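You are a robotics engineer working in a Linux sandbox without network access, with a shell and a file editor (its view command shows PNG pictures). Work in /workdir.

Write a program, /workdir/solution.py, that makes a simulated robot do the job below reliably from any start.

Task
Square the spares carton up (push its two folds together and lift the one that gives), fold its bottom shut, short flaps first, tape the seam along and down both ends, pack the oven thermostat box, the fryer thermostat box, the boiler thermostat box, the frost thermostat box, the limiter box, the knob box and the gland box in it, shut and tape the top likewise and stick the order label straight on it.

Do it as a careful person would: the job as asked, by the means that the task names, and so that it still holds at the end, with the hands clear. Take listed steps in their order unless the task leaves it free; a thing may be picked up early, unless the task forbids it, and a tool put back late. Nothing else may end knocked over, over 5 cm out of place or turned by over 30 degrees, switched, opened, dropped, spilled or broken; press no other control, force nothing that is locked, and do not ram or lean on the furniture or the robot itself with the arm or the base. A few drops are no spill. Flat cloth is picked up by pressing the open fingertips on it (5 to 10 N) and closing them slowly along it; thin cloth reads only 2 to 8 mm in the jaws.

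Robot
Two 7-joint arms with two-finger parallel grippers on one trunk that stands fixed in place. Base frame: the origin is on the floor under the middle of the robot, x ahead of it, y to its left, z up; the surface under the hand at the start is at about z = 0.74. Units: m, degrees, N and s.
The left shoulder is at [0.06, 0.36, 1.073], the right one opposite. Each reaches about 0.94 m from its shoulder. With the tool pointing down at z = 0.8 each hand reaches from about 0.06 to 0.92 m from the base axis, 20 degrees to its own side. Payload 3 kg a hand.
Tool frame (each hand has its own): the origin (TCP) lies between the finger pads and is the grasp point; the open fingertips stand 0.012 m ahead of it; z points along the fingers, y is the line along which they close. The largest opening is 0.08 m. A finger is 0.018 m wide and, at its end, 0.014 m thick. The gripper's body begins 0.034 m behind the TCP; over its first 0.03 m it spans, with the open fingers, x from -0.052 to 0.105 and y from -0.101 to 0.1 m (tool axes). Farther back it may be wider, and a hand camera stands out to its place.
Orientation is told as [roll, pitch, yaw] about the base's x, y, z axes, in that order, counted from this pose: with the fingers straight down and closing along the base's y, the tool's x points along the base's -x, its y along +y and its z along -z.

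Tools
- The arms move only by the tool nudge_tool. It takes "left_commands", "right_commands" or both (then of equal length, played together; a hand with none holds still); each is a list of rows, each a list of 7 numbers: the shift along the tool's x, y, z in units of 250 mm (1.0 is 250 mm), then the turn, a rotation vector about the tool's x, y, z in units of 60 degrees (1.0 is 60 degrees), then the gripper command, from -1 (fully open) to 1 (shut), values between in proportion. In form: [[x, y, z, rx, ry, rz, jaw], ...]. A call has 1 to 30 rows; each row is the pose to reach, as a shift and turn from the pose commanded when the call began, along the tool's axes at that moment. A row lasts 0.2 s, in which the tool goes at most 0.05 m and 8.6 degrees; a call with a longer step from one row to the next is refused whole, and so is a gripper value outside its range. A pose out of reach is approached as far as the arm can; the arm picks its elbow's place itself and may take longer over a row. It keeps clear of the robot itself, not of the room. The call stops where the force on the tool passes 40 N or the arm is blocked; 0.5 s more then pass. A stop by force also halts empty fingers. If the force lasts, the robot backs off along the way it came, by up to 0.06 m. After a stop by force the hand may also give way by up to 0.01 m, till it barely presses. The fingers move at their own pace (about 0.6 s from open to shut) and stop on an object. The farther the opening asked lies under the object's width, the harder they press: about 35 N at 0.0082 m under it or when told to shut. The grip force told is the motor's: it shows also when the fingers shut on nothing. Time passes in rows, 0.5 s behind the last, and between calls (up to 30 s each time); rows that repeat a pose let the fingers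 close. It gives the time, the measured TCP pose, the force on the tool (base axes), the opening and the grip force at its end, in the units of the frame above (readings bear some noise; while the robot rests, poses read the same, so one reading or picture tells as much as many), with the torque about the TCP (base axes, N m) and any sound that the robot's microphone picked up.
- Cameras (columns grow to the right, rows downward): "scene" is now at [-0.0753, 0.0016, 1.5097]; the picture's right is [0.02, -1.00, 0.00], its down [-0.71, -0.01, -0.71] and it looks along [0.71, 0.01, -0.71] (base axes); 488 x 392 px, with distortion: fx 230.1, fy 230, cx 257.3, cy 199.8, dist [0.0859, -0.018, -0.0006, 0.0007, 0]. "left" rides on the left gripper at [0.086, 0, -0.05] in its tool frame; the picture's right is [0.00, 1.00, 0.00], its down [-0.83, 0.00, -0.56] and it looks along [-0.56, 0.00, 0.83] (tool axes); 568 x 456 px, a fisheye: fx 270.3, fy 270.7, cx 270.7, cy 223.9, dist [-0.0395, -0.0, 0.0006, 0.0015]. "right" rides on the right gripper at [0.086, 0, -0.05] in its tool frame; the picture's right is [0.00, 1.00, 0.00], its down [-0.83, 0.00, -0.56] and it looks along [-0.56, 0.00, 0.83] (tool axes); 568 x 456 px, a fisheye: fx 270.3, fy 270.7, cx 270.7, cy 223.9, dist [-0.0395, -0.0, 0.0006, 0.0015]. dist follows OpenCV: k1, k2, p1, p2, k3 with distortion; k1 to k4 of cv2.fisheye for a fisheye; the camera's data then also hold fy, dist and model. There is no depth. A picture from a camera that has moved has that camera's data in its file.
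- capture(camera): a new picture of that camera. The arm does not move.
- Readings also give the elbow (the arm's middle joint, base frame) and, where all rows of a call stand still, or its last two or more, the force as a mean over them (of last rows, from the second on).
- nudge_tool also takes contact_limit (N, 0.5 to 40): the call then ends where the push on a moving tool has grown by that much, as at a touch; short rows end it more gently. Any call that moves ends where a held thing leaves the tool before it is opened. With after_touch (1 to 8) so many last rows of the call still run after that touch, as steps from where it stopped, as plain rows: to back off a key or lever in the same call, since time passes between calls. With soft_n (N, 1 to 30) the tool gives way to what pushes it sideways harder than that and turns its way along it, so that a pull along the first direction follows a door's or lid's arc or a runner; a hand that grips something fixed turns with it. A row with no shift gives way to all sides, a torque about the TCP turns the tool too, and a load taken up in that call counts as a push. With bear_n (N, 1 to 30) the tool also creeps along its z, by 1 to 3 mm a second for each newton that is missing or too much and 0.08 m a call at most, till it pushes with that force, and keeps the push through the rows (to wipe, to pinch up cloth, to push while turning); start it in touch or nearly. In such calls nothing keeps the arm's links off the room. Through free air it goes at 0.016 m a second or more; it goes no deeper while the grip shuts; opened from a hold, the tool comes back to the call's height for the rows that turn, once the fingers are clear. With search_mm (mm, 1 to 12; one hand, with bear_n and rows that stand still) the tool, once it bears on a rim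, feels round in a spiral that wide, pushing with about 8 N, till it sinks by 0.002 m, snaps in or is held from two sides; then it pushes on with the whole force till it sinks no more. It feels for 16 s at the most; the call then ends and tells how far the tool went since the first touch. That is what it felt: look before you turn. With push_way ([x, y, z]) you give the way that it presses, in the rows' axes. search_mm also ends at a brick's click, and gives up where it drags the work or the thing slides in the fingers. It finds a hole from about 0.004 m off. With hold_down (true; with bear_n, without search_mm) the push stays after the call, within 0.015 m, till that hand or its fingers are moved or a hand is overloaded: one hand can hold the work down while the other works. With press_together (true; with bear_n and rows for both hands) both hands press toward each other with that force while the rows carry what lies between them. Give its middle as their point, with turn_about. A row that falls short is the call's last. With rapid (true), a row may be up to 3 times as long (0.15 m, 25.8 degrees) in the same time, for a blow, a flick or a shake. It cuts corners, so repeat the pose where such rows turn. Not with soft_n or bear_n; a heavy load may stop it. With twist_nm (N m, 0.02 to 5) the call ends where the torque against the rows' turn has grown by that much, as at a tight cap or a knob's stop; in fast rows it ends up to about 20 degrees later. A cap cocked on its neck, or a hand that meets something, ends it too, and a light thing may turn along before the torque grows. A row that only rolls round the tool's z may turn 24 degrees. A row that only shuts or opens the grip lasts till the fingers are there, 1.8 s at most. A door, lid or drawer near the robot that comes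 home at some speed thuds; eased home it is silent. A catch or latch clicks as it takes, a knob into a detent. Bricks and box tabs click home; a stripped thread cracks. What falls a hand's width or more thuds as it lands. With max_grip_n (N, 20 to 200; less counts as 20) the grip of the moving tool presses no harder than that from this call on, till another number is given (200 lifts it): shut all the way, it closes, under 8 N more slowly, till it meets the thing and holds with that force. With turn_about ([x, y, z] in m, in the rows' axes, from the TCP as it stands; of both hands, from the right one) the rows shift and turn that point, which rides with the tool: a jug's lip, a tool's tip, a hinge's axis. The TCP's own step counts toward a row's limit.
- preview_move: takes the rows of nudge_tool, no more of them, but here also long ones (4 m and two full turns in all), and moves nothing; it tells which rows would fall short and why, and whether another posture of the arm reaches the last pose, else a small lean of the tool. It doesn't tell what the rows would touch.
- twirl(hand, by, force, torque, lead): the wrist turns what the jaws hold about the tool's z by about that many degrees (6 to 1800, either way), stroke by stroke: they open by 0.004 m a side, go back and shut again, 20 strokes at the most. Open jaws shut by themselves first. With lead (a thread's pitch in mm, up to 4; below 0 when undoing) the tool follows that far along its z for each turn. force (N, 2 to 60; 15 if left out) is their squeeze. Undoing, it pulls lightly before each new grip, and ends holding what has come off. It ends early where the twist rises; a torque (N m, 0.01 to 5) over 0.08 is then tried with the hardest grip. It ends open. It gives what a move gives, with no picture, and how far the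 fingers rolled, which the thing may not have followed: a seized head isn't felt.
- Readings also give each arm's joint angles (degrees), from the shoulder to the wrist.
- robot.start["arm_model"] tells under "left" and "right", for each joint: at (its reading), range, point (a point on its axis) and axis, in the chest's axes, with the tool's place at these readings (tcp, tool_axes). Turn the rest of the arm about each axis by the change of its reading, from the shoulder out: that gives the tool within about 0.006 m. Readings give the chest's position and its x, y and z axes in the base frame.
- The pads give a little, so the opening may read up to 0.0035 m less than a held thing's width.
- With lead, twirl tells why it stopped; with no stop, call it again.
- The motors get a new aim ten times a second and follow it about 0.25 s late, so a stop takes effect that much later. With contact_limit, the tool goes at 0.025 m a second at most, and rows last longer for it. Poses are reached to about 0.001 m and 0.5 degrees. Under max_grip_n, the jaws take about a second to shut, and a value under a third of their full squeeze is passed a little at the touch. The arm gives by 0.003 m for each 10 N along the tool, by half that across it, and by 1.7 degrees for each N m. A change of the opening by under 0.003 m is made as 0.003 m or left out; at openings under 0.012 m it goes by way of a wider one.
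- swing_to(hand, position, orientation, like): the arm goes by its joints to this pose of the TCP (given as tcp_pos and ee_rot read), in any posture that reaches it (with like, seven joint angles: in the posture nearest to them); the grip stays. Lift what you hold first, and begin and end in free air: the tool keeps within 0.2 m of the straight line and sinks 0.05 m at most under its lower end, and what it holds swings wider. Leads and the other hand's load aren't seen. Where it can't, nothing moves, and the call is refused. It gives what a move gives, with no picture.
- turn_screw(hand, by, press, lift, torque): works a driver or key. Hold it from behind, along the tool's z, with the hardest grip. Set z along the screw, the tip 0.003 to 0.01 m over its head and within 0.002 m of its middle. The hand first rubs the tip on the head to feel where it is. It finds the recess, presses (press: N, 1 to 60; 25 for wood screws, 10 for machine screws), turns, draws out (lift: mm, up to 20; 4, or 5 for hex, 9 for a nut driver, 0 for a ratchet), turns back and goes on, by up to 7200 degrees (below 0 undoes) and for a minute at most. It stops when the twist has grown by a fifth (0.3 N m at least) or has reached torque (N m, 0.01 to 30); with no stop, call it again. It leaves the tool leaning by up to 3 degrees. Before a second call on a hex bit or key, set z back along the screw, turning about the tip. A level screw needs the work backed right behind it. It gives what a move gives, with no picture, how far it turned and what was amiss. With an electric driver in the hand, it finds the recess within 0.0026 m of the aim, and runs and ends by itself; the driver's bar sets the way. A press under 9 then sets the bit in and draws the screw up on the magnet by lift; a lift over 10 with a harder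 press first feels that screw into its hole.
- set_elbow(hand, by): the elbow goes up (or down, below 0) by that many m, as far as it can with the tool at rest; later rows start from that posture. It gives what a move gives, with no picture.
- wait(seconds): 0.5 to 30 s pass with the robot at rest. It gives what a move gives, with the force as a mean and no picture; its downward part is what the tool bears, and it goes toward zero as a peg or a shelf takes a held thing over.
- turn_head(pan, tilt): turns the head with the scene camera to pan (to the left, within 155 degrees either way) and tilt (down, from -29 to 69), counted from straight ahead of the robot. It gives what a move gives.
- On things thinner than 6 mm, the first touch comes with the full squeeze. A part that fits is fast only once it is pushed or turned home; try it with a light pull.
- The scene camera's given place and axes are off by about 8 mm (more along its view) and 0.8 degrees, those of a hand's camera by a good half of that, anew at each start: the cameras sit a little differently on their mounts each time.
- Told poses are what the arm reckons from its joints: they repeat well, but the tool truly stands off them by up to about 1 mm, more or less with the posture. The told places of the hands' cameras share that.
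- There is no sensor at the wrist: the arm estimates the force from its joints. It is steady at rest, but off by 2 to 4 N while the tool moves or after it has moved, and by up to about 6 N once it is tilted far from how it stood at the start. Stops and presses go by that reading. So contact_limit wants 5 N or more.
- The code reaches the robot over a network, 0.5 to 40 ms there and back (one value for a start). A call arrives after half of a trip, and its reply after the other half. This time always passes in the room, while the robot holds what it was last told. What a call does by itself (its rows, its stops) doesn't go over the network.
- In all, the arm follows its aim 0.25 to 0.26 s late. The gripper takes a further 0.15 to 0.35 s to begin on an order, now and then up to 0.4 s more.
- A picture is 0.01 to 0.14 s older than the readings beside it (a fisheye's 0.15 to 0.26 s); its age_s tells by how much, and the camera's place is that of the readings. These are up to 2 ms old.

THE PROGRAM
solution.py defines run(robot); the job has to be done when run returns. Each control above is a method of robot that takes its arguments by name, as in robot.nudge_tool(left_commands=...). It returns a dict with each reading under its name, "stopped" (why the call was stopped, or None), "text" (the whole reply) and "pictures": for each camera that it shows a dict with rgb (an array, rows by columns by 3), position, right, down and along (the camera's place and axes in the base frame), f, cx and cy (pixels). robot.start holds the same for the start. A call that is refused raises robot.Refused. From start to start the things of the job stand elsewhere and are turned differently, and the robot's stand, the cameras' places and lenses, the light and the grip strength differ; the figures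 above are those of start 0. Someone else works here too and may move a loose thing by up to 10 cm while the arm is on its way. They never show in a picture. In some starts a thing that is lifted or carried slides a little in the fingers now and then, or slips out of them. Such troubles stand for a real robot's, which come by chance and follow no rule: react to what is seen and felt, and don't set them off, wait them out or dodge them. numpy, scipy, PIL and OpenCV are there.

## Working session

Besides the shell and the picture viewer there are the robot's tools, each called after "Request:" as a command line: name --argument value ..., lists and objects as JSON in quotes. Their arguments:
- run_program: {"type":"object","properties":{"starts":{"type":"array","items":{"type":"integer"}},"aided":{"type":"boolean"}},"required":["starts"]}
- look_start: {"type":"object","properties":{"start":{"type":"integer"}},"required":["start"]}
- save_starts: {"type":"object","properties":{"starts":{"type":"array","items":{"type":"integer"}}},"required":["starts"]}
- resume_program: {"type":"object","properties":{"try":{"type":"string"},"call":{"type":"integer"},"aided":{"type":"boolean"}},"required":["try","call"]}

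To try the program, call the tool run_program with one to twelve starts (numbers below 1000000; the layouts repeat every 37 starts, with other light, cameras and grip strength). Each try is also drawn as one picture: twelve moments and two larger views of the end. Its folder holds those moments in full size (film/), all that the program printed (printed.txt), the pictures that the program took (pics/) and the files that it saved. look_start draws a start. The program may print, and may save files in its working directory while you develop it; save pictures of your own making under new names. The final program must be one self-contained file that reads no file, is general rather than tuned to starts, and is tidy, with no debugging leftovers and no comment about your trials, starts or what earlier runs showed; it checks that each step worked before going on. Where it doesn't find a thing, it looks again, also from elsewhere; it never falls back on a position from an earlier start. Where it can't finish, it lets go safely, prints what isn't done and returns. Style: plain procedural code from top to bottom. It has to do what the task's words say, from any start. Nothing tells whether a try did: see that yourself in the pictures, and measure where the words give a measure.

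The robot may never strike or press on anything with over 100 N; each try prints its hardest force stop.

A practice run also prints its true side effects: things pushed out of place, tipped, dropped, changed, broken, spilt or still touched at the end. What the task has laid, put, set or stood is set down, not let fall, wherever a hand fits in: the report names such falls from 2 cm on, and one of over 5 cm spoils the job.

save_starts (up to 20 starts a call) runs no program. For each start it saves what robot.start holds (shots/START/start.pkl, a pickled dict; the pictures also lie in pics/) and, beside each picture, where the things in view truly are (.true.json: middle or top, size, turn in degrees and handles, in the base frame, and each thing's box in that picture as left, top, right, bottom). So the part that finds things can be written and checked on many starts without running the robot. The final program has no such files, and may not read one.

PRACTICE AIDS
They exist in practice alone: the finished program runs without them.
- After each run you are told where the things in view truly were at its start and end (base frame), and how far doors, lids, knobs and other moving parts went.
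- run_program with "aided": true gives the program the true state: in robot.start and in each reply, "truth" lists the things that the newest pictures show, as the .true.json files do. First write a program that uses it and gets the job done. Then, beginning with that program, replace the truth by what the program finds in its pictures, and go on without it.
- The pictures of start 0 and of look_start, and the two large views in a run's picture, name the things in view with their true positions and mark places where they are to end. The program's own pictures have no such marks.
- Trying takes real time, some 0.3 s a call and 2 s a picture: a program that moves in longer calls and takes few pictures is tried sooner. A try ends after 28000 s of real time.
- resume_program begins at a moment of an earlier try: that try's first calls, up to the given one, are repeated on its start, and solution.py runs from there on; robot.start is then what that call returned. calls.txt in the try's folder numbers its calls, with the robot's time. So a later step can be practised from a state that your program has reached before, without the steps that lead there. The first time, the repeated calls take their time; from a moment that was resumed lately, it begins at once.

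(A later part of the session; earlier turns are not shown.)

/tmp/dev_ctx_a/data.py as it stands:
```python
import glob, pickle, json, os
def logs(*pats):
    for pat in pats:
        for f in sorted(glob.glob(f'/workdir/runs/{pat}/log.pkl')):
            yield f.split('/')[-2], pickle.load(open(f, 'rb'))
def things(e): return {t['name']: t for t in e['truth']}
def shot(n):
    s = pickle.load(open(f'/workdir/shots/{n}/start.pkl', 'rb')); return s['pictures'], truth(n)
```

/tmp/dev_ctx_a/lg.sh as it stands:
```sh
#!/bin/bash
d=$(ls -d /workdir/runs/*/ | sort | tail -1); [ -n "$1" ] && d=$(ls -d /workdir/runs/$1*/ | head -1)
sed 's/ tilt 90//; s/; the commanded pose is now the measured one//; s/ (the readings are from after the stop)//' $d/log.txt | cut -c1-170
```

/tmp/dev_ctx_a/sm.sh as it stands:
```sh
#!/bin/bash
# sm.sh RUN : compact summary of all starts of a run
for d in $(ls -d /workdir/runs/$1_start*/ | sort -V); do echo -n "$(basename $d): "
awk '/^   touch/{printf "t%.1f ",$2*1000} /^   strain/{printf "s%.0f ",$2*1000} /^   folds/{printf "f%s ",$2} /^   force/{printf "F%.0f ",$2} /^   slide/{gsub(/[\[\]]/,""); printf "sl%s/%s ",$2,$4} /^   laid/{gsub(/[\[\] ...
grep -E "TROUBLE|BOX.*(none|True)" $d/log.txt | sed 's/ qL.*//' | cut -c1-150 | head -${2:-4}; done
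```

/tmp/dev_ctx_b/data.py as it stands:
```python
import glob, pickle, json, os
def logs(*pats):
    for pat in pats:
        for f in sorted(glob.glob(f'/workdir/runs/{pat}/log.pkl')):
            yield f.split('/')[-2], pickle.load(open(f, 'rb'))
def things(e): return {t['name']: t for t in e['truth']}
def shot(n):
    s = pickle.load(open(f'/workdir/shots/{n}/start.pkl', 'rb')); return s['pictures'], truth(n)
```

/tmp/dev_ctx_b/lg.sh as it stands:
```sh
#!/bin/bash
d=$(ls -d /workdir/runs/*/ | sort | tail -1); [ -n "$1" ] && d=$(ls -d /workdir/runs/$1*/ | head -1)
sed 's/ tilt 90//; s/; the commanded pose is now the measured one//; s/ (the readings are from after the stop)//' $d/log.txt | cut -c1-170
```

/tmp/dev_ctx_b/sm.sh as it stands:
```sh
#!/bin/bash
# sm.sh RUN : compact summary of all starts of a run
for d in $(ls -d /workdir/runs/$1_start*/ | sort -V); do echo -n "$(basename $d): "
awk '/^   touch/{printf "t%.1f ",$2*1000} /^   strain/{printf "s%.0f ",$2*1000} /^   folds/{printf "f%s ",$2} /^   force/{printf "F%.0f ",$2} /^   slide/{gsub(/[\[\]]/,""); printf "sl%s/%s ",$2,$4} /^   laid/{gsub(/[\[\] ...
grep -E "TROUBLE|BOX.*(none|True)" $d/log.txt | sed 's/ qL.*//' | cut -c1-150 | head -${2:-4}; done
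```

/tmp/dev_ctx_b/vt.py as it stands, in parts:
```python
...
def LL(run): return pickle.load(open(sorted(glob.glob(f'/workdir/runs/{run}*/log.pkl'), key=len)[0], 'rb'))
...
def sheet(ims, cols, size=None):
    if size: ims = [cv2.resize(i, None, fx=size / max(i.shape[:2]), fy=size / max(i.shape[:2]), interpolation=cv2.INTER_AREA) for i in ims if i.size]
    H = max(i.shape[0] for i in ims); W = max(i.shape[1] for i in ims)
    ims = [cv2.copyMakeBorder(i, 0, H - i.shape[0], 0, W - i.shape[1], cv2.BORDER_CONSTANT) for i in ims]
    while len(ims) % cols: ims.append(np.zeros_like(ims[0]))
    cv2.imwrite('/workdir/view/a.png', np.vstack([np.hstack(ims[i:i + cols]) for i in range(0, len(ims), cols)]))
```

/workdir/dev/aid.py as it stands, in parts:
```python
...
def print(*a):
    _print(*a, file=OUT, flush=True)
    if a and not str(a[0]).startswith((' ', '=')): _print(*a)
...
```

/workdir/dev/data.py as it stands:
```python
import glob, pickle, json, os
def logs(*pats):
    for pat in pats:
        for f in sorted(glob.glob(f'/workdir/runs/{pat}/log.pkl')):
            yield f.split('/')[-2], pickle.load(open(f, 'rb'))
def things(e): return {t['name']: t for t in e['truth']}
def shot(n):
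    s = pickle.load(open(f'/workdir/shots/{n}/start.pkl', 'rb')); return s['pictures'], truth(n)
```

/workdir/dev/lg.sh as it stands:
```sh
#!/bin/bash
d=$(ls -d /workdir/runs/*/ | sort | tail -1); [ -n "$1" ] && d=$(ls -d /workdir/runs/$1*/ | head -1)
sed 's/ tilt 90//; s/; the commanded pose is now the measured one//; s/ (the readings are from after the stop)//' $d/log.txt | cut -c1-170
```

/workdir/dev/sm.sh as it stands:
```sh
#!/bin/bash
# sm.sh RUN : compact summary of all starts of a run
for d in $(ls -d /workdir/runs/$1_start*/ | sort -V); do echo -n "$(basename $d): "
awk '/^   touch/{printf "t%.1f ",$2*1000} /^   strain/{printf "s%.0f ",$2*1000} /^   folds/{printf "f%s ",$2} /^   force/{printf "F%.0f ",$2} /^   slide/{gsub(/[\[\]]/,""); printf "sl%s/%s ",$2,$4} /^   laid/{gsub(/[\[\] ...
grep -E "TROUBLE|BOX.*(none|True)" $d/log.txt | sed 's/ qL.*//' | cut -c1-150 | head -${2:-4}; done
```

Request:
run_program --starts '[37,40,45,47,54,55,56,57,58,59]' --aided true

```text
start 37: the program ran to its end; ended at 942 s after 481 calls; force stops 0; side effects: none; picture: runs/109_start37/film.png
truly, at the start (base frame, m): spares carton middle [0.614, 0.095, 0.742], turned -76.0 degrees; oven thermostat box middle [0.598, 0.542, 0.76], turned 138.0 degrees; spares carton inside top [0.571, 0.084, 0.828], turned -76.0 degrees; fryer thermostat box middle [0.742, 0.318, 0.76], turned -119.0 degrees; boiler thermostat box middle [0.825, 0.161, 0.76], turned -1.0 degrees; frost thermostat box middle [0.636, 0.304, 0.76], turned -44.0 degrees; limiter box middle [0.703, 0.478, 0.758], turned -31.0 degrees; knob box middle [0.598, 0.409, 0.761], turned -1.0 degrees; gland box middle [0.783, 0.556, 0.755], turned -95.0 degrees; order label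 middle [0.607, -0.458, 0.815], turned -95.0 degrees; spares carton back bottom flap middle [0.564, -0.093, 0.752], turned to 0.0 degrees (shut 90.0, open 0.0); spares carton front bottom flap middle [0.523, 0.072, 0.742], turned to 0.0 degrees (shut 90.0, open 0.0); spares carton back wall middle [0.655, -0.07, 0.752], turned to 178.0 degrees (shut 90.0, open 0.0); spares carton left bottom flap middle [0.518, 0.107, 0.749], turned to 0.0 degrees (shut 90.0, open 0.0); spares carton left wall middle [0.605, 0.129, 0.749], turned to 2.0 degrees (shut 90.0, open 0.0); spares carton back top flap middle [0.746, -0.047, 0.752], turned to 0.0 degrees (shut 90.0, open 0.0)
truly, at the end (base frame, m): spares carton middle [0.634, 0.077, 0.792], turned 0.0 degrees; order label middle [0.635, -0.052, 0.845], turned -90.0 degrees; label feeder middle [0.633, -0.461, 0.777], turned -95.0 degrees
truly, parts that move: spares carton back bottom flap turns from 90 (shut) to 0 (open) degrees: 0 at the start, 0 to 90.3 on the way, 90 at the end; spares carton front bottom flap turns from 90 (shut) to 0 (open) degrees: 0 at the start, 0 to 90.3 on the way, 90.1 at the end; spares carton back wall turns from 90 (shut) to 0 (open) degrees: 178 at the start, 45 to 178 on the way, 90.1 at the end; spares carton left bottom flap turns from 90 (shut) to 0 (open) degrees: 0 at the start, 0 to 99.3 on the way, 89.9 at the end; spares carton left wall turns from 90 (shut) to 0 (open) degrees: 2 at the start, 2 to 135 on the way, 89.9 at the end; spares carton back top flap turns from 90 (shut) to 0 (open) degrees: 0 at the start, -24.3 to 90.3 on the way, 90.2 at the end; spares carton left top flap turns from 90 (shut) to 0 (open) degrees: 0 at the start, 0 to 99.6 on the way, 89.9 at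 the end; spares carton front top flap turns from 90 (shut) to 0 (open) degrees: 0 at the start, -24.8 to 90.3 on the way, 90.2 at the end
The label lies 0.0 degrees off the seam.
The carton is packed, taped and labelled.

start 40: the program ran to its end; ended at 1103 s after 566 calls; force stops 0; side effects: none; picture: runs/109_start40/film.png
truly, at the start (base frame, m): spares carton middle [0.541, 0.021, 0.742], turned -86.0 degrees; oven thermostat box middle [0.521, 0.266, 0.76], turned -95.0 degrees; spares carton inside top [0.496, 0.018, 0.828], turned -86.0 degrees; fryer thermostat box middle [0.631, 0.237, 0.76], turned -100.0 degrees; boiler thermostat box middle [0.757, 0.014, 0.76], turned 98.0 degrees; frost thermostat box middle [0.531, 0.356, 0.76], turned -173.0 degrees; limiter box middle [0.628, 0.341, 0.758], turned 80.0 degrees; knob box middle [0.79, 0.166, 0.761], turned -110.0 degrees; gland box middle [0.755, 0.395, 0.755], turned 13.0 degrees; order label middle [0.703, -0.528, 0.815], turned -93.0 degrees; spares carton back top flap middle [0.648, -0.141, 0.752], turned to 0.0 degrees (shut 90.0, open 0.0); red tape gun middle [0.727, -0.339, 0.769], turned 5.0 degrees; spares carton back wall middle [0.554, -0.148, 0.752], turned to 178.0 degrees (shut 90.0, open 0.0); spares carton back bottom flap middle [0.46, -0.155, 0.752], turned to 0.0 degrees (shut 90.0, open 0.0); spares carton left wall middle [0.538, 0.056, 0.749], turned to 2.0 degrees (shut 90.0, open 0.0); spares carton left top flap middle [0.628, 0.063, 0.749], turned to 0.0 degrees (shut 90.0, open 0.0)
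truly, at the end (base frame, m): spares carton middle [0.637, 0.077, 0.792], turned 0.0 degrees; order label middle [0.64, -0.051, 0.845], turned -92.0 degrees
truly, parts that move: spares carton back top flap turns from 90 (shut) to 0 (open) degrees: 0 at the start, -24.9 to 90.3 on the way, 90.2 at the end; spares carton back wall turns from 90 (shut) to 0 (open) degrees: 178 at the start, 45 to 178 on the way, 90.1 at the end; spares carton back bottom flap turns from 90 (shut) to 0 (open) degrees: 0 at the start, 0 to 90.3 on the way, 90 at the end; spares carton left wall turns from 90 (shut) to 0 (open) degrees: 2 at the start, 2 to 135 on the way, 89.9 at the end; spares carton left top flap turns from 90 (shut) to 0 (open) degrees: 0 at the start, 0 to 99.5 on the way, 89.9 at the end; spares carton left bottom flap turns from 90 (shut) to 0 (open) degrees: 0 at the start, 0 to 99.3 on the way, 89.8 at the end; spares carton front bottom flap turns from 90 (shut) to 0 (open) degrees: 0 at the start, 0 to 90.3 on the way, 90.1 at the end; spares carton front top flap turns from 90 (shut) to 0 (open) degrees: 0 at the start, -24.2 to 90.3 on the way, 90.2 at the end
The label lies 1.2 degrees off the seam.
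The carton is packed, taped and labelled.

start 45: the program ran to its end; ended at 1104 s after 575 calls; force stops 0; side effects: none; picture: runs/109_start45/film.png
truly, at the start (base frame, m): spares carton middle [0.6, 0.108, 0.742], turned -87.0 degrees; oven thermostat box middle [0.732, 0.443, 0.76], turned -49.0 degrees; spares carton inside top [0.556, 0.106, 0.828], turned -87.0 degrees; fryer thermostat box middle [0.721, 0.31, 0.76], turned -111.0 degrees; boiler thermostat box middle [0.836, 0.411, 0.76], turned 101.0 degrees; frost thermostat box middle [0.588, 0.507, 0.76], turned -3.0 degrees; limiter box middle [0.582, 0.403, 0.758], turned 30.0 degrees; knob box middle [0.81, 0.171, 0.761], turned 77.0 degrees; gland box middle [0.829, 0.262, 0.755], turned -164.0 degrees; order label middle [0.693, -0.457, 0.815], turned -105.0 degrees; spares carton back bottom flap middle [0.514, -0.066, 0.752], turned to 0.0 degrees (shut 90.0, open 0.0); spares carton back wall middle [0.608, -0.062, 0.752], turned to 178.0 degrees (shut 90.0, open 0.0); spares carton back top flap middle [0.701, -0.058, 0.752], turned to 0.0 degrees (shut 90.0, open 0.0); red tape gun middle [0.655, -0.262, 0.769], turned -11.0 degrees; spares carton front bottom flap middle [0.506, 0.103, 0.742], turned to 0.0 degrees (shut 90.0, open 0.0); spares carton left bottom flap middle [0.509, 0.139, 0.749], turned to 0.0 degrees (shut 90.0, open 0.0)
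truly, at the end (base frame, m): spares carton middle [0.634, 0.127, 0.792], turned 0.0 degrees; order label middle [0.635, -0.004, 0.845], turned -89.0 degrees; label feeder middle [0.718, -0.463, 0.777], turned -105.0 degrees
truly, parts that move: spares carton back bottom flap turns from 90 (shut) to 0 (open) degrees: 0 at the start, 0 to 90.3 on the way, 90 at the end; spares carton back wall turns from 90 (shut) to 0 (open) degrees: 178 at the start, 45 to 178 on the way, 90.1 at the end; spares carton back top flap turns from 90 (shut) to 0 (open) degrees: 0 at the start, -24.7 to 90.3 on the way, 90.2 at the end; spares carton front bottom flap turns from 90 (shut) to 0 (open) degrees: 0 at the start, 0 to 90.3 on the way, 90.1 at the end; spares carton left bottom flap turns from 90 (shut) to 0 (open) degrees: 0 at the start, 0 to 99.7 on the way, 89.8 at the end; spares carton left wall turns from 90 (shut) to 0 (open) degrees: 2 at the start, 2 to 135 on the way, 89.9 at the end; spares carton left top flap turns from 90 (shut) to 0 (open) degrees: 0 at the start, 0 to 99.9 on the way, 89.9 at the end; spares carton front top flap turns from 90 (shut) to 0 (open) degrees: 0 at the start, -24.2 to 90.3 on the way, 90.2 at the end
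take_gun: stopped in row 8 (right hand): the held thing left the tool; the commanded pose is now the measured one
The label lies 0.6 degrees off the seam.
The carton is packed, taped and labelled.

start 47: the program ran to its end; ended at 966 s after 505 calls; force stops 0; side effects: none; picture: runs/109_start47/film.png
truly, at the start (base frame, m): spares carton middle [0.577, 0.075, 0.742], turned -93.0 degrees; oven thermostat box middle [0.515, 0.277, 0.76], turned 94.0 degrees; spares carton inside top [0.532, 0.078, 0.828], turned -93.0 degrees; fryer thermostat box middle [0.81, 0.037, 0.76], turned -81.0 degrees; boiler thermostat box middle [0.743, 0.274, 0.76], turned -7.0 degrees; frost thermostat box middle [0.616, 0.265, 0.76], turned 22.0 degrees; limiter box middle [0.638, 0.407, 0.758], turned 86.0 degrees; knob box middle [0.775, 0.486, 0.761], turned -175.0 degrees; gland box middle [0.826, 0.166, 0.755], turned 132.0 degrees; order label middle [0.553, -0.536, 0.815], turned -57.0 degrees; spares carton back wall middle [0.568, -0.094, 0.752], turned to 178.0 degrees (shut 90.0, open 0.0); spares carton back bottom flap middle [0.474, -0.089, 0.752], turned to 0.0 degrees (shut 90.0, open 0.0); spares carton back top flap middle [0.661, -0.1, 0.752], turned to 0.0 degrees (shut 90.0, open 0.0); red tape gun middle [0.687, -0.333, 0.769], turned 11.0 degrees; spares carton front bottom flap middle [0.483, 0.08, 0.742], turned to 0.0 degrees (shut 90.0, open 0.0); spares carton front top flap middle [0.671, 0.07, 0.742], turned to 0.0 degrees (shut 90.0, open 0.0)
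truly, at the end (base frame, m): spares carton middle [0.636, 0.078, 0.792], turned 0.0 degrees; order label middle [0.636, -0.046, 0.845], turned -94.0 degrees; label feeder middle [0.575, -0.522, 0.777], turned -57.0 degrees
truly, parts that move: spares carton back wall turns from 90 (shut) to 0 (open) degrees: 178 at the start, 45 to 178 on the way, 90.1 at the end; spares carton back bottom flap turns from 90 (shut) to 0 (open) degrees: 0 at the start, 0 to 90.3 on the way, 90 at the end; spares carton back top flap turns from 90 (shut) to 0 (open) degrees: 0 at the start, -24.3 to 90.3 on the way, 90.2 at the end; spares carton front bottom flap turns from 90 (shut) to 0 (open) degrees: 0 at the start, 0 to 90.3 on the way, 90.1 at the end; spares carton front top flap turns from 90 (shut) to 0 (open) degrees: 0 at the start, -24.8 to 90.3 on the way, 90.2 at the end; spares carton left wall turns from 90 (shut) to 0 (open) degrees: 2 at the start, 2 to 135 on the way, 89.9 at the end; spares carton left top flap turns from 90 (shut) to 0 (open) degrees: 0 at the start, 0 to 99.5 on the way, 89.9 at the end; spares carton left bottom flap turns from 90 (shut) to 0 (open) degrees: 0 at the start, 0 to 99.3 on the way, 89.9 at the end
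The fryer thermostat box: the fryer thermostat box is not in the jaws
The label lies 4.0 degrees off the seam.
The carton is packed, taped and labelled.

start 54: the program ran to its end; ended at 807 s after 409 calls; force stops 0; side effects: none; picture: runs/109_start54/film.png
truly, at the start (base frame, m): spares carton middle [0.635, 0.12, 0.742], turned -90.0 degrees; oven thermostat box middle [0.645, 0.467, 0.76], turned -6.0 degrees; spares carton inside top [0.59, 0.12, 0.828], turned -90.0 degrees; fryer thermostat box middle [0.525, 0.497, 0.76], turned -35.0 degrees; boiler thermostat box middle [0.847, 0.442, 0.76], turned -161.0 degrees; frost thermostat box middle [0.726, 0.303, 0.76], turned 30.0 degrees; limiter box middle [0.622, 0.353, 0.758], turned -68.0 degrees; knob box middle [0.743, 0.503, 0.761], turned 25.0 degrees; gland box middle [0.844, 0.32, 0.755], turned -169.0 degrees; order label middle [0.675, -0.435, 0.815], turned -90.0 degrees; spares carton back wall middle [0.635, -0.05, 0.752], turned to 178.0 degrees (shut 90.0, open 0.0); spares carton back bottom flap middle [0.541, -0.05, 0.752], turned to 0.0 degrees (shut 90.0, open 0.0); spares carton back top flap middle [0.729, -0.05, 0.752], turned to 0.0 degrees (shut 90.0, open 0.0); spares carton left wall middle [0.635, 0.155, 0.749], turned to 2.0 degrees (shut 90.0, open 0.0); spares carton front bottom flap middle [0.541, 0.12, 0.742], turned to 0.0 degrees (shut 90.0, open 0.0); spares carton front top flap middle [0.729, 0.12, 0.742], turned to 0.0 degrees (shut 90.0, open 0.0)
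truly, at the end (base frame, m): spares carton middle [0.719, 0.017, 0.792], turned -90.0 degrees; oven thermostat box middle [0.679, 0.076, 0.767], turned 90.0 degrees; spares carton inside top [0.633, 0.017, 0.748], turned -90.0 degrees; fryer thermostat box middle [0.589, 0.074, 0.767], turned -91.0 degrees; boiler thermostat box middle [0.674, 0.001, 0.766], turned -90.0 degrees; frost thermostat box middle [0.588, 0.002, 0.766], turned -90.0 degrees; limiter box middle [0.622, 0.353, 0.758], turned -68.0 degrees; knob box middle [0.743, 0.503, 0.761], turned 25.0 degrees; gland box middle [0.844, 0.32, 0.755], turned -169.0 degrees; order label middle [0.675, -0.435, 0.815], turned -90.0 degrees; red tape gun middle [0.653, -0.263, 0.769], turned 0.0 degrees; label feeder middle [0.701, -0.435, 0.777], turned -90.0 degrees; spares carton right top flap middle [0.632, -0.106, 0.882], turned to -1.0 degrees (shut 90.0, open 0.0); spares carton left top flap middle [0.633, 0.139, 0.882], turned to 0.0 degrees (shut 90.0, open 0.0); spares carton back top flap middle [0.539, 0.017, 0.886], turned to -8.6 degrees (shut 90.0, open 0.0); spares carton right wall middle [0.632, -0.105, 0.792], turned to 89.9 degrees (shut 90.0, open 0.0)
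truly, parts that move: spares carton back wall turns from 90 (shut) to 0 (open) degrees: 178 at the start, 45 to 178 on the way, 90.1 at the end; spares carton back bottom flap turns from 90 (shut) to 0 (open) degrees: 0 at the start, 0 to 90.3 on the way, 90.1 at the end; spares carton back top flap turns from 90 (shut) to 0 (open) degrees: 0 at the start, -24.6 to 0.8 on the way, -8.6 at the end; spares carton left wall turns from 90 (shut) to 0 (open) degrees: 2 at the start, 2 to 135 on the way, 89.9 at the end; spares carton front bottom flap turns from 90 (shut) to 0 (open) degrees: 0 at the start, 0 to 90.3 on the way, 90.1 at the end; spares carton front top flap turns from 90 (shut) to 0 (open) degrees: 0 at the start, -24.1 to 0.9 on the way, -8.2 at the end; spares carton left bottom flap turns from 90 (shut) to 0 (open) degrees: 0 at the start, 0 to 99.4 on the way, 89.9 at the end; spares carton left top flap turns from 90 (shut) to 0 (open) degrees: 0 at the start, 0 to 0 on the way, 0 at the end
The limiter box: the limiter box is not where it was
The limiter box: the limiter box is not where it was
The limiter box: the limiter box is not where it was
The limiter box: the limiter box is not where it was
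The frost thermostat box: the frost thermostat box is not in the jaws
pack_boxes: the limiter box cannot be reached
pack_boxes: the limiter box cannot be reached
pack_boxes: the limiter box cannot be reached
Not done: pack the boxes; fold the top shut; tape the top; stick the label on.

start 55: the program ran to its end; ended at 929 s after 485 calls; force stops 0; side effects: none; picture: runs/109_start55/film.png
truly, at the start (base frame, m): spares carton middle [0.578, 0.085, 0.742], turned -76.0 degrees; oven thermostat box middle [0.526, 0.29, 0.76], turned -80.0 degrees; spares carton inside top [0.534, 0.074, 0.828], turned -76.0 degrees; fryer thermostat box middle [0.643, 0.392, 0.76], turned 155.0 degrees; boiler thermostat box middle [0.85, 0.248, 0.76], turned -99.0 degrees; frost thermostat box middle [0.53, 0.413, 0.76], turned 43.0 degrees; limiter box middle [0.728, 0.272, 0.758], turned 157.0 degrees; knob box middle [0.75, 0.451, 0.761], turned 8.0 degrees; gland box middle [0.918, 0.384, 0.755], turned 2.0 degrees; order label middle [0.709, -0.506, 0.815], turned -112.0 degrees; spares carton back bottom flap middle [0.526, -0.102, 0.752], turned to 0.0 degrees (shut 90.0, open 0.0); spares carton front bottom flap middle [0.486, 0.063, 0.742], turned to 0.0 degrees (shut 90.0, open 0.0); spares carton back wall middle [0.617, -0.08, 0.752], turned to 178.0 degrees (shut 90.0, open 0.0); spares carton left bottom flap middle [0.482, 0.098, 0.749], turned to 0.0 degrees (shut 90.0, open 0.0); spares carton left wall middle [0.569, 0.119, 0.749], turned to 2.0 degrees (shut 90.0, open 0.0); spares carton back top flap middle [0.709, -0.058, 0.752], turned to 0.0 degrees (shut 90.0, open 0.0)
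truly, at the end (base frame, m): spares carton middle [0.633, 0.087, 0.792], turned 1.0 degrees; order label middle [0.635, -0.04, 0.845], turned -90.0 degrees
truly, parts that move: spares carton back bottom flap turns from 90 (shut) to 0 (open) degrees: 0 at the start, 0 to 90.3 on the way, 90 at the end; spares carton front bottom flap turns from 90 (shut) to 0 (open) degrees: 0 at the start, 0 to 90.3 on the way, 90 at the end; spares carton back wall turns from 90 (shut) to 0 (open) degrees: 178 at the start, 45 to 178 on the way, 90.2 at the end; spares carton left bottom flap turns from 90 (shut) to 0 (open) degrees: 0 at the start, 0 to 99.4 on the way, 89.8 at the end; spares carton left wall turns from 90 (shut) to 0 (open) degrees: 2 at the start, 2 to 135 on the way, 89.8 at the end; spares carton back top flap turns from 90 (shut) to 0 (open) degrees: 0 at the start, -24.5 to 90.3 on the way, 90.2 at the end; spares carton left top flap turns from 90 (shut) to 0 (open) degrees: 0 at the start, 0 to 99.6 on the way, 89.9 at the end; spares carton front top flap turns from 90 (shut) to 0 (open) degrees: 0 at the start, -24.1 to 90.3 on the way, 90.2 at the end
The label lies 0.4 degrees off the seam.
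The carton is packed, taped and labelled.

start 56: the program ran to its end; ended at 171 s after 103 calls; force stops 3, the hardest at 55 N; side effects: none; picture: runs/109_start56/film.png
truly, at the start (base frame, m): spares carton middle [0.627, 0.122, 0.742], turned -67.0 degrees; oven thermostat box middle [0.561, 0.354, 0.76], turned -85.0 degrees; spares carton inside top [0.586, 0.104, 0.828], turned -67.0 degrees; fryer thermostat box middle [0.775, 0.325, 0.76], turned -178.0 degrees; boiler thermostat box middle [0.683, 0.409, 0.76], turned -158.0 degrees; frost thermostat box middle [0.532, 0.605, 0.76], turned -23.0 degrees; limiter box middle [0.626, 0.531, 0.758], turned -121.0 degrees; knob box middle [0.806, 0.493, 0.761], turned -43.0 degrees; gland box middle [0.895, 0.436, 0.755], turned 39.0 degrees; order label middle [0.588, -0.371, 0.815], turned -86.0 degrees; spares carton back bottom flap middle [0.606, -0.071, 0.752], turned to 0.0 degrees (shut 90.0, open 0.0); spares carton front bottom flap middle [0.54, 0.086, 0.742], turned to 0.0 degrees (shut 90.0, open 0.0); spares carton left bottom flap middle [0.531, 0.119, 0.749], turned to 0.0 degrees (shut 90.0, open 0.0); spares carton back wall middle [0.692, -0.035, 0.752], turned to 178.0 degrees (shut 90.0, open 0.0); spares carton left wall middle [0.614, 0.154, 0.749], turned to 2.0 degrees (shut 90.0, open 0.0); spares carton back top flap middle [0.779, 0.001, 0.752], turned to 0.0 degrees (shut 90.0, open 0.0)
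truly, at the end (base frame, m): spares carton middle [0.627, 0.122, 0.742], turned -67.0 degrees; oven thermostat box middle [0.561, 0.354, 0.76], turned -85.0 degrees; spares carton inside top [0.586, 0.104, 0.828], turned -67.0 degrees; fryer thermostat box middle [0.775, 0.325, 0.76], turned -178.0 degrees; boiler thermostat box middle [0.683, 0.409, 0.76], turned -158.0 degrees; frost thermostat box middle [0.532, 0.605, 0.76], turned -23.0 degrees; limiter box middle [0.626, 0.531, 0.758], turned -121.0 degrees; knob box middle [0.806, 0.493, 0.761], turned -43.0 degrees; gland box middle [0.515, 0.472, 0.755], turned 90.0 degrees; order label middle [0.588, -0.371, 0.815], turned -86.0 degrees; red tape gun middle [0.691, -0.238, 0.769], turned -3.0 degrees; spares carton left wall middle [0.614, 0.154, 0.749], turned to 2.0 degrees (shut 90.0, open 0.0); spares carton right wall middle [0.706, -0.068, 0.745], turned to 2.0 degrees (shut 90.0, open 0.0); spares carton left bottom flap middle [0.531, 0.119, 0.749], turned to 0.0 degrees (shut 90.0, open 0.0); spares carton right bottom flap middle [0.623, -0.102, 0.745], turned to -0.0 degrees (shut 90.0, open 0.0); spares carton back wall middle [0.692, -0.035, 0.752], turned to 178.0 degrees (shut 90.0, open 0.0)
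truly, parts that move: spares carton back bottom flap turns from 90 (shut) to 0 (open) degrees: 0 at the start, 0 to 0 on the way, 0 at the end; spares carton front bottom flap turns from 90 (shut) to 0 (open) degrees: 0 at the start, 0 to 0 on the way, 0 at the end; spares carton left bottom flap turns from 90 (shut) to 0 (open) degrees: 0 at the start, 0 to 0 on the way, 0 at the end; spares carton back wall turns from 90 (shut) to 0 (open) degrees: 178 at the start, 178 to 178 on the way, 178 at the end; spares carton left wall turns from 90 (shut) to 0 (open) degrees: 2 at the start, 2 to 2 on the way, 2 at the end; spares carton back top flap turns from 90 (shut) to 0 (open) degrees: 0 at the start, 0 to 0 on the way, 0 at the end; spares carton left top flap turns from 90 (shut) to 0 (open) degrees: 0 at the start, 0 to 0 on the way, 0 at the end; spares carton front top flap turns from 90 (shut) to 0 (open) degrees: 0 at the start, 0 to 0 on the way, 0 at the end
square_carton: stopped in row 3 (right hand): the force on the tool passed its limit at 55 N (the readings are from after the stop); the commanded pose is now the measured one
square_carton: stopped in row 3 (right hand): the force on the tool passed its limit at 48 N (the readings are from after the stop); the commanded pose is now the measured one
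square_carton: stopped in row 3 (right hand): the force on the tool passed its limit at 44 N (the readings are from after the stop); the commanded pose is now the measured one
Not done: square the carton up; fold the bottom shut; tape the bottom; turn the carton over; pack the boxes; fold the top shut; tape the top; stick the label on.

start 57: the program ran to its end; ended at 1033 s after 536 calls; force stops 1, the hardest at 40 N; side effects: none; picture: runs/109_start57/film.png
truly, at the start (base frame, m): spares carton middle [0.635, 0.02, 0.742], turned -90.0 degrees; oven thermostat box middle [0.509, 0.202, 0.76], turned 80.0 degrees; spares carton inside top [0.59, 0.02, 0.828], turned -90.0 degrees; fryer thermostat box middle [0.637, 0.203, 0.76], turned 145.0 degrees; boiler thermostat box middle [0.689, 0.318, 0.76], turned 10.0 degrees; frost thermostat box middle [0.524, 0.366, 0.76], turned -38.0 degrees; limiter box middle [0.83, 0.135, 0.758], turned 101.0 degrees; knob box middle [0.689, 0.405, 0.761], turned -117.0 degrees; gland box middle [0.828, 0.357, 0.755], turned -92.0 degrees; order label middle [0.675, -0.535, 0.815], turned -90.0 degrees; spares carton back wall middle [0.635, -0.15, 0.752], turned to 178.0 degrees (shut 90.0, open 0.0); spares carton back top flap middle [0.729, -0.15, 0.752], turned to 0.0 degrees (shut 90.0, open 0.0); spares carton back bottom flap middle [0.541, -0.15, 0.752], turned to 0.0 degrees (shut 90.0, open 0.0); spares carton front top flap middle [0.729, 0.02, 0.742], turned to 0.0 degrees (shut 90.0, open 0.0); spares carton left top flap middle [0.725, 0.055, 0.749], turned to 0.0 degrees (shut 90.0, open 0.0); spares carton left wall middle [0.635, 0.055, 0.749], turned to 2.0 degrees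 (shut 90.0, open 0.0)
truly, at the end (base frame, m): spares carton middle [0.638, 0.077, 0.792], turned 0.0 degrees; order label middle [0.635, -0.049, 0.845], turned -91.0 degrees; label feeder middle [0.701, -0.535, 0.777], turned -90.0 degrees; red tape gun middle [0.652, -0.363, 0.769], turned 0.0 degrees
truly, parts that move: spares carton back wall turns from 90 (shut) to 0 (open) degrees: 178 at the start, 45 to 178 on the way, 90.1 at the end; spares carton back top flap turns from 90 (shut) to 0 (open) degrees: 0 at the start, -25.1 to 90.3 on the way, 90.2 at the end; spares carton back bottom flap turns from 90 (shut) to 0 (open) degrees: 0 at the start, 0 to 90.3 on the way, 90 at the end; spares carton front top flap turns from 90 (shut) to 0 (open) degrees: 0 at the start, -24.2 to 90.3 on the way, 90.2 at the end; spares carton left top flap turns from 90 (shut) to 0 (open) degrees: 0 at the start, 0 to 99.2 on the way, 89.9 at the end; spares carton left wall turns from 90 (shut) to 0 (open) degrees: 2 at the start, 2 to 135 on the way, 89.9 at the end; spares carton front bottom flap turns from 90 (shut) to 0 (open) degrees: 0 at the start, 0 to 90.3 on the way, 90.1 at the end; spares carton left bottom flap turns from 90 (shut) to 0 (open) degrees: 0 at the start, 0 to 99.1 on the way, 89.9 at the end
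The fryer thermostat box: stopped in row 4 (left hand): the held thing left the tool; the commanded pose is now the measured one
pack_boxes: stopped in row 11 (left hand): the force on the tool passed its limit at 40 N (the readings are from after the stop); the commanded pose is now the measured one
The label lies 0.4 degrees off the seam.
The carton is packed, taped and labelled.

start 58: the program ran to its end; ended at 1007 s after 531 calls; force stops 1, the hardest at 50 N; side effects: none; picture: runs/109_start58/film.png
truly, at the start (base frame, m): spares carton middle [0.612, 0.074, 0.742], turned -66.0 degrees; oven thermostat box middle [0.581, 0.502, 0.76], turned 161.0 degrees; spares carton inside top [0.571, 0.056, 0.828], turned -66.0 degrees; fryer thermostat box middle [0.691, 0.321, 0.76], turned -162.0 degrees; boiler thermostat box middle [0.914, 0.342, 0.76], turned -83.0 degrees; frost thermostat box middle [0.689, 0.47, 0.76], turned -54.0 degrees; limiter box middle [0.561, 0.381, 0.758], turned -102.0 degrees; knob box middle [0.793, 0.3, 0.761], turned -109.0 degrees; gland box middle [0.832, 0.47, 0.755], turned 73.0 degrees; order label middle [0.663, -0.456, 0.815], turned -88.0 degrees; spares carton left bottom flap middle [0.516, 0.069, 0.749], turned to 0.0 degrees (shut 90.0, open 0.0); spares carton front bottom flap middle [0.527, 0.035, 0.742], turned to 0.0 degrees (shut 90.0, open 0.0); spares carton back bottom flap middle [0.597, -0.119, 0.752], turned to 0.0 degrees (shut 90.0, open 0.0); spares carton left wall middle [0.598, 0.106, 0.749], turned to 2.0 degrees (shut 90.0, open 0.0); spares carton back wall middle [0.682, -0.081, 0.752], turned to 178.0 degrees (shut 90.0, open 0.0)
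truly, at the end (base frame, m): spares carton middle [0.635, 0.094, 0.792], turned 0.0 degrees; order label middle [0.635, -0.033, 0.845], turned -90.0 degrees; label feeder middle [0.689, -0.455, 0.777], turned -88.0 degrees
truly, parts that move: spares carton left bottom flap turns from 90 (shut) to 0 (open) degrees: 0 at the start, 0 to 98.9 on the way, 89.9 at the end; spares carton front bottom flap turns from 90 (shut) to 0 (open) degrees: 0 at the start, 0 to 90.3 on the way, 90 at the end; spares carton back bottom flap turns from 90 (shut) to 0 (open) degrees: 0 at the start, 0 to 90.3 on the way, 90 at the end; spares carton left wall turns from 90 (shut) to 0 (open) degrees: 2 at the start, 2 to 135 on the way, 89.9 at the end; spares carton back wall turns from 90 (shut) to 0 (open) degrees: 178 at the start, 45 to 178 on the way, 90.1 at the end; spares carton left top flap turns from 90 (shut) to 0 (open) degrees: 0 at the start, 0 to 99.6 on the way, 89.9 at the end; spares carton front top flap turns from 90 (shut) to 0 (open) degrees: 0 at the start, -24.4 to 90.3 on the way, 90.2 at the end; spares carton back top flap turns from 90 (shut) to 0 (open) degrees: 0 at the start, -24.9 to 90.3 on the way, 90.2 at the end
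square_carton: stopped in row 3 (right hand): the force on the tool passed its limit at 50 N (the readings are from after the stop); the commanded pose is now the measured one
The label lies 0.1 degrees off the seam.
The carton is packed, taped and labelled.

start 59: the program ran to its end; ended at 1133 s after 593 calls; force stops 0; side effects: none; picture: runs/109_start59/film.png
truly, at the start (base frame, m): spares carton middle [0.664, 0.206, 0.742], turned -72.0 degrees; oven thermostat box middle [0.656, 0.481, 0.76], turned -87.0 degrees; spares carton inside top [0.621, 0.192, 0.828], turned -72.0 degrees; fryer thermostat box middle [0.631, 0.381, 0.76], turned -88.0 degrees; boiler thermostat box middle [0.757, 0.423, 0.76], turned 158.0 degrees; frost thermostat box middle [0.864, 0.316, 0.76], turned 89.0 degrees; limiter box middle [0.513, 0.392, 0.758], turned 165.0 degrees; knob box middle [0.549, 0.496, 0.761], turned 5.0 degrees; gland box middle [0.737, 0.575, 0.755], turned 82.0 degrees; order label middle [0.706, -0.469, 0.815], turned -80.0 degrees; spares carton back bottom flap middle [0.627, 0.016, 0.752], turned to 0.0 degrees (shut 90.0, open 0.0); spares carton back wall middle [0.716, 0.044, 0.752], turned to 178.0 degrees (shut 90.0, open 0.0); spares carton front bottom flap middle [0.574, 0.177, 0.742], turned to 0.0 degrees (shut 90.0, open 0.0); spares carton back top flap middle [0.805, 0.073, 0.752], turned to 0.0 degrees (shut 90.0, open 0.0); spares carton left bottom flap middle [0.567, 0.212, 0.749], turned to 0.0 degrees (shut 90.0, open 0.0); spares carton left wall middle [0.653, 0.24, 0.749], turned to 2.0 degrees (shut 90.0, open 0.0)
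truly, at the end (base frame, m): spares carton middle [0.634, 0.117, 0.792], turned 0.0 degrees; order label middle [0.636, -0.014, 0.845], turned -90.0 degrees
truly, parts that move: spares carton back bottom flap turns from 90 (shut) to 0 (open) degrees: 0 at the start, 0 to 90.3 on the way, 90 at the end; spares carton back wall turns from 90 (shut) to 0 (open) degrees: 178 at the start, 45 to 178 on the way, 90.1 at the end; spares carton front bottom flap turns from 90 (shut) to 0 (open) degrees: 0 at the start, 0 to 90.3 on the way, 90 at the end; spares carton back top flap turns from 90 (shut) to 0 (open) degrees: 0 at the start, -24.4 to 90.3 on the way, 90.2 at the end; spares carton left bottom flap turns from 90 (shut) to 0 (open) degrees: 0 at the start, 0 to 99.1 on the way, 89.8 at the end; spares carton left wall turns from 90 (shut) to 0 (open) degrees: 2 at the start, 2 to 135 on the way, 89.9 at the end; spares carton left top flap turns from 90 (shut) to 0 (open) degrees: 0 at the start, 0 to 99.6 on the way, 89.9 at the end; spares carton front top flap turns from 90 (shut) to 0 (open) degrees: 0 at the start, -24.9 to 90.3 on the way, 90.2 at the end
square_carton: a fingertip slid off its fold
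The frost thermostat box: the frost thermostat box is not in the jaws
The label lies 0.2 degrees off the seam.
The carton is packed, taped and labelled.
```

```bash
cd /workdir/dev; ./sm.sh 109 5; grep -c "whole False" /workdir/runs/109_*/log.txt | tr '\n' ' '
```

```text
109_start37: c0.99 f0.67 t7.2 s8 F35 sl4/0.77 F34 sl1/0.73 laid1,1,-0.4  [1 -42 845] 0.0 0 troubles 0 t 942 calls 481
109_start40: c0.95 f0.64 t6.3 s7 F25 sl1/0.8 F25 sl1/0.72 F25 sl-2/0.7 laid3,1,-1.1  [3 -41 845] -2.0 0 troubles 0 t 1103 calls 566
109_start45: c0.97 f0.54 t6.9 s8 F39 aside0.04 F39 sl2/0.78 F39 sl0/0.82 F38 sl0/0.82 laid-1,-0,-0.4  [1 -44 845] 1.0 0 troubles 1 t 1104 calls 575
   TROUBLE call 129 t 242 ['take_gun:1294', 'go:162']
109_start47: c0.93 f0.54 t7.2 s8 F44 sl3/0.77 F44 sl2/0.78 laid2,4,-0.2  [-0 -37 845] -4.0 0 troubles 0 t 966 calls 505
109_start54: c0.97 f0.41 t7.5 s8 aside0.01 F31 sl1/0.81 
   BOX limiter none
   TROUBLE call 363 t 727 ['pack_boxes:1584']
   BOX limiter none
   BOX limiter 0.53 [636 155] err [14 -198] -31 True 0 89
   TROUBLE call 385 t 767 ['pack_boxes:1584']
109_start55: c0.92 f0.64 t7.2 s8 F38 sl3/0.69 F39 sl1/0.71 laid-0,1,-0.8  [-1 -40 845] -1.0 0 troubles 0 t 929 calls 485
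109_start56: c0.98 f0.62 f0.63 f0.63 
   TROUBLE call 58 t 104 ['square_carton:1531', 'square_up:807', 'both:167', 'go:162']
   TROUBLE call 79 t 136 ['square_carton:1531', 'square_up:807', 'both:167', 'go:162']
   TROUBLE call 97 t 163 ['square_carton:1531', 'square_up:807', 'both:167', 'go:162']
109_start57: c0.99 f0.64 t7.4 s8 aside0.01 F43 sl2/0.75 F43 sl2/0.71 laid-2,2,0.3  [-3 -39 845] -1.0 0 troubles 1 t 1033 calls 536
   TROUBLE call 267 t 516 ['pack_boxes:1584', 'pack:1219', 'transfer:1181', 'set_down:1130', 'go:162']
109_start58: c0.99 f0.58 f0.66 t7.4 s8 aside0.02 F34 sl4/0.77 aside0.02 F34 sl3/0.77 laid-1,2,0.0  [-0 -40 845] 0.0 0 troubles 1 t 1007 calls 531
   TROUBLE call 58 t 102 ['square_carton:1531', 'square_up:807', 'both:167', 'go:162']
109_start59: c1.0 f0.57 t6.6 s0 f0.53 t6.9 s7 F30 sl4/0.75 F30 sl2/0.75 F30 sl3/0.75 laid1,-1,-0.1  [2 -44 845] 0.0 0 troubles 1 t 1133 calls 593
   TROUBLE call 60 t 103 ['square_carton:1531']
/workdir/runs/109_start37/log.txt:0 /workdir/runs/109_start40/log.txt:1 /workdir/runs/109_start45/log.txt:1 /workdir/runs/109_start47/log.txt:0 /workdir/runs/109_start54/log.txt:0 /workdir/runs/109_start55/log.txt:0 /workdir/runs/109_start56/log.txt:0 /workdir/runs/109_start57/log.txt:0 /workdir/runs/109_start58/log.txt:0 /workdir/runs/109_start59/log.txt:1 
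```

```bash
cd /workdir/dev; ./lg.sh 109_start56 | head -30; python3 lv.py 109_start56 1 3 list; ./lg.sh 109_start58 | sed -n 1,24p
```

```text
== 0 find the things call 0 t 0
   settle left (array([  -9.,   41.,   48.,   75.,  -30.,   77., -142.]), array([  23.,   32.,    0.,   76.,   -0.,   72., -157.])) [-0 -1 0]
   cameras 0.98 [6 1 4 2 7 4] [-2 -6 -3 -2 3 3] [1 3 4 -10 3 2]
   flat [659 42] -67.4 err [-1 -2] -0.4
   corner [455 690 0]
   gun [645 -239] -0.3 1.00 err [1 -0] -0.3
   label [588 -371] 4.3 1.00 err [0 -0] 0.3
== 1 square the carton up call 32 t 55
   BOX frost thermostat 0.81 [532 600] err [-0 -5] 2 False 0 11
   BOX gland 0.92 [893 432] err [-2 -4] -4 False 0 11
   BOX frost thermostat 0.81 [532 600] err [-0 -5] 2 False 0 12
   move gland (('left', 180, -15, 0, 0.018, -0.011), '[515 470 0]', -270)
   gripped gland 0.059 76.5
   folds 0.62 [-2 3] 0.3
square_carton: stopped in row 3 (right hand): the force on the tool passed its limit at 55 N
   TROUBLE call 58 t 104 ['square_carton:1531', 'square_up:807', 'both:167', 'go:162'] qL[ 19 26 -3 135 33 16 -83] qR[ 14  47  0  88  8  47 -103]
   settle right False [1 3 2]
   settle left False [0 1 -1]
   BOX frost thermostat 0.81 [532 600] err [-0 -5] 2 False 0 18
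   BOX frost thermostat 0.81 [532 600] err [-0 -5] 2 False 0 19
   folds 0.63 [-2 4] 0.1
square_carton: stopped in row 3 (right hand): the force on the tool passed its limit at 48 N
   TROUBLE call 79 t 136 ['square_carton:1531', 'square_up:807', 'both:167', 'go:162'] qL[ 10 26  4 136 24 13 -76] qR[ 10  47  5  88  2  46 -100]
   settle right False [2 3 2]
   settle left False [-0 -2 0]
   BOX knob 0.96 [804 490] err [-2 -3] -3 False 0 24
   folds 0.63 [-2 4] 0.0
square_carton: stopped in row 3 (right hand): the force on the tool passed its limit at 44 N
   TROUBLE call 97 t 163 ['square_carton:1531', 'square_up:807', 'both:167', 'go:162'] qL[ 9 26  5 136 21 13 -74] qR[ 7 47  9 89 -1 46 -98]
   settle right False [1 4 1]
0:s/find_flat_carton 1:s/look_over 2:l/look_over 3:l/look_over 4:l/look_over 5:l/look_over 6:r/look_over 7:r/look_over 8:r/look_over 9:r/look_over 10:s/find_flat_carton 11:l/find_boxes 12:l/find_boxes 13:l/pick 14:l/square_up 15:r/square_up 16:s/trouble 17:s/find_flat_carton 18:l/find_boxes 19:l/find_boxes 20:l/square_up 21:r/square_up 22:s/trouble 23:s/find_flat_carton 24:l/find_boxes 25:l/square_up 26:r/square_up 27:s/trouble
== 0 find the things call 0 t 0
   settle left (array([  -3.,   42.,   49.,   73.,  -32.,   78., -136.]), array([  29.,   33.,    0.,   75.,   -0.,   73., -151.])) [0 -0 0]
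   settle left (array([ 17., -37., -31., 144., -20.,  69.,  -2.]), array([-18., -31.,  -0., 145.,  -0.,  66., -18.])) [0 1 0]
   cameras 0.99 [-3 4 -1 -0 1 -7] [1 -0 -0 -2 9 -13] [-3 0 -3 1 -13 -7]
   flat [648 -4] -65.4 err [1 -1] 0.6
   corner [455 640 0]
   gun [644 -304] -5.8 0.99 err [3 -1] 0.2
   label [665 -457] 2.1 1.00 err [2 -1] 0.1
== 1 square the carton up call 33 t 53
   move boiler thermostat (('left', 90, -28, 0, 0.018, 0), '[515 260 0]', -180)
   gripped boiler thermostat 0.0511 74.7
   settle right False [1 -2 -1]
   folds 0.58 [-3 3] 0.5
square_carton: stopped in row 3 (right hand): the force on the tool passed its limit at 50 N
   TROUBLE call 58 t 102 ['square_carton:1531', 'square_up:807', 'both:167', 'go:162'] qL[ 3 27 14 138  2 10 -52] qR[ 12  46  0  92  8  46 -109]
   settle right False [1 2 -2]
   folds 0.66 [-2 3] -0.1
   touch 0.0074
   strain 0.0075
   elbow left None qL[ -3  16  26 137  65  15 -106] qR[  1  39  12  93  17  56 -115] [0 -0 -0]
   elbow left None qL[ -9  14  32 134  91  23 -130] qR[ -6  40  18  90  28  65 -120] [0 0 -0]
   elbow left None qL[ 20  16  0 130 114  44 -145] qR[ -12  44  27  89  41  74 -124] [0 -1 -0]
   elbow right None qL[ 20  16  0 130 114  44 -145] qR[ -4  42  16  88  48  77 -127] [-2 2 -0]
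   carton [-4 0] 88.6 sk11 0.91 err [1 -1] 0.6
```

```bash
cd /workdir/dev; cat > tq.py <<'E'
exec(open('/workdir/dev/vt.py').read())
def im(L,i,crop=None,s=1):
    x=L[i]['pic']['rgb'][...,::-1]
    if crop: x=x[crop[1]:crop[3],crop[0]:crop[2]]
    x=cv2.resize(x,None,fx=s,fy=s,interpolation=cv2.INTER_CUBIC); return np.clip(255*(x/255.)**0.7,0,255).astype(np.uint8)
E
python3 - <<'E'
exec(open('/workdir/dev/tq.py').read())
L=LL('109_start56'); M=LL('109_start58')
sheet([im(L,15),im(L,16,(200,130,380,274),3.15),im(L,10,(200,130,380,274),3.15),im(M,[i for i,e in enumerate(M) if e['tag']=='trouble'][0],(200,130,380,274),3.15)],2)
for e in (L[16],L[22],L[27],[e for e in M if e['tag']=='trouble'][0]): print(e['pose']['right'][0], e['pose']['left'][0])
print([t for t in L[15]['truth'] if 'gun' in t['name']], [t for t in L[1]['truth'] if 'gun' in t['name']])
E
grep -n "" /workdir/runs/109_start56/calls.txt | sed -n 54,62p | cut -c1-200
```

```text
[ 0.734 -0.171  0.805] [0.556 0.243 0.781]
[ 0.736 -0.17   0.806] [0.557 0.243 0.777]
[ 0.732 -0.172  0.804] [0.556 0.242 0.781]
[ 0.727 -0.215  0.797] [0.539 0.194 0.778]
[{'name': 'red tape gun', 'centre': [0.686, -0.222, 0.769], 'size': [0.307, 0.125, 0.058], 'yaw': 0.0, 'tilt': 0, 'foot_top_z': [0.74, 0.798], 'handles': [[0.592, -0.239, 0.769]]}] []
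54:54 100.4 s nudge_tool
55:55 102.5 s nudge_tool
56:56 102.5 s capture
57:57 102.6 s capture
58:58 103.9 s nudge_tool
59:59 103.9 s capture
60:60 105.0 s nudge_tool
61:61 107.5 s nudge_tool
62:62 108.8 s nudge_tool
```

View /workdir/view/a.png

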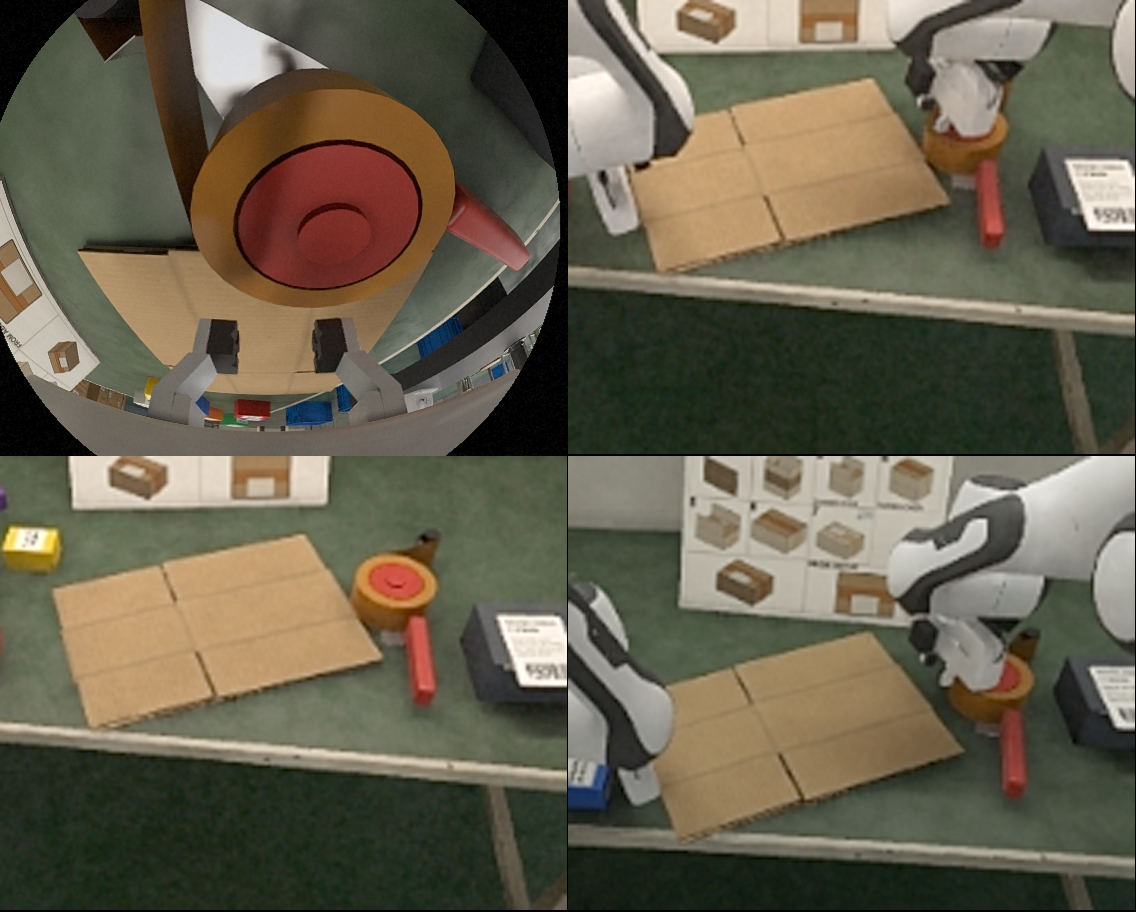

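```bash
cd /workdir/dev; cat data.py; cat offl.py; ls /workdir/shots/0 /workdir/shots/0/*| head -20
```

```text
import glob, pickle, json, os
def logs(*pats):
    for pat in pats:
        for f in sorted(glob.glob(f'/workdir/runs/{pat}/log.pkl')):
            yield f.split('/')[-2], pickle.load(open(f, 'rb'))
def things(e): return {t['name']: t for t in e['truth']}
def shot(n):
    s = pickle.load(open(f'/workdir/shots/{n}/start.pkl', 'rb')); return s['pictures'], truth(n)
import pickle, types
exec(open('/workdir/dev/core.py').read())
def load(n=5):
    S.robot = types.SimpleNamespace(start=pickle.load(open(f'/workdir/shots/{n}/start.pkl','rb'))); begin(S.robot)
load()
np.set_printoptions(precision=3, suppress=True, linewidth=160)
import json, glob
def truth(n):
    T = {}
    for f in sorted(glob.glob(f'/workdir/shots/{n}/pics/*.true.json')):
        t = json.load(open(f)); t = t.get('things', t) if isinstance(t, dict) else t
        T.update({x['name']: x for x in t})
    return T
def flat_of(T):
    c = T['spares carton inside']; u = way(c['yaw'])
    return at(A(*c['top']) + 0.045 * np.cross(Z, u) + 0.085 * u, 0), c['yaw']
/workdir/shots/0/start.pkl

/workdir/shots/0:
pics
start.pkl

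/workdir/shots/0/pics:
000_left.json
000_left.png
000_left.true.json
000_right.json
000_right.png
000_right.true.json
000_scene.json
000_scene.png
000_scene.true.json
```

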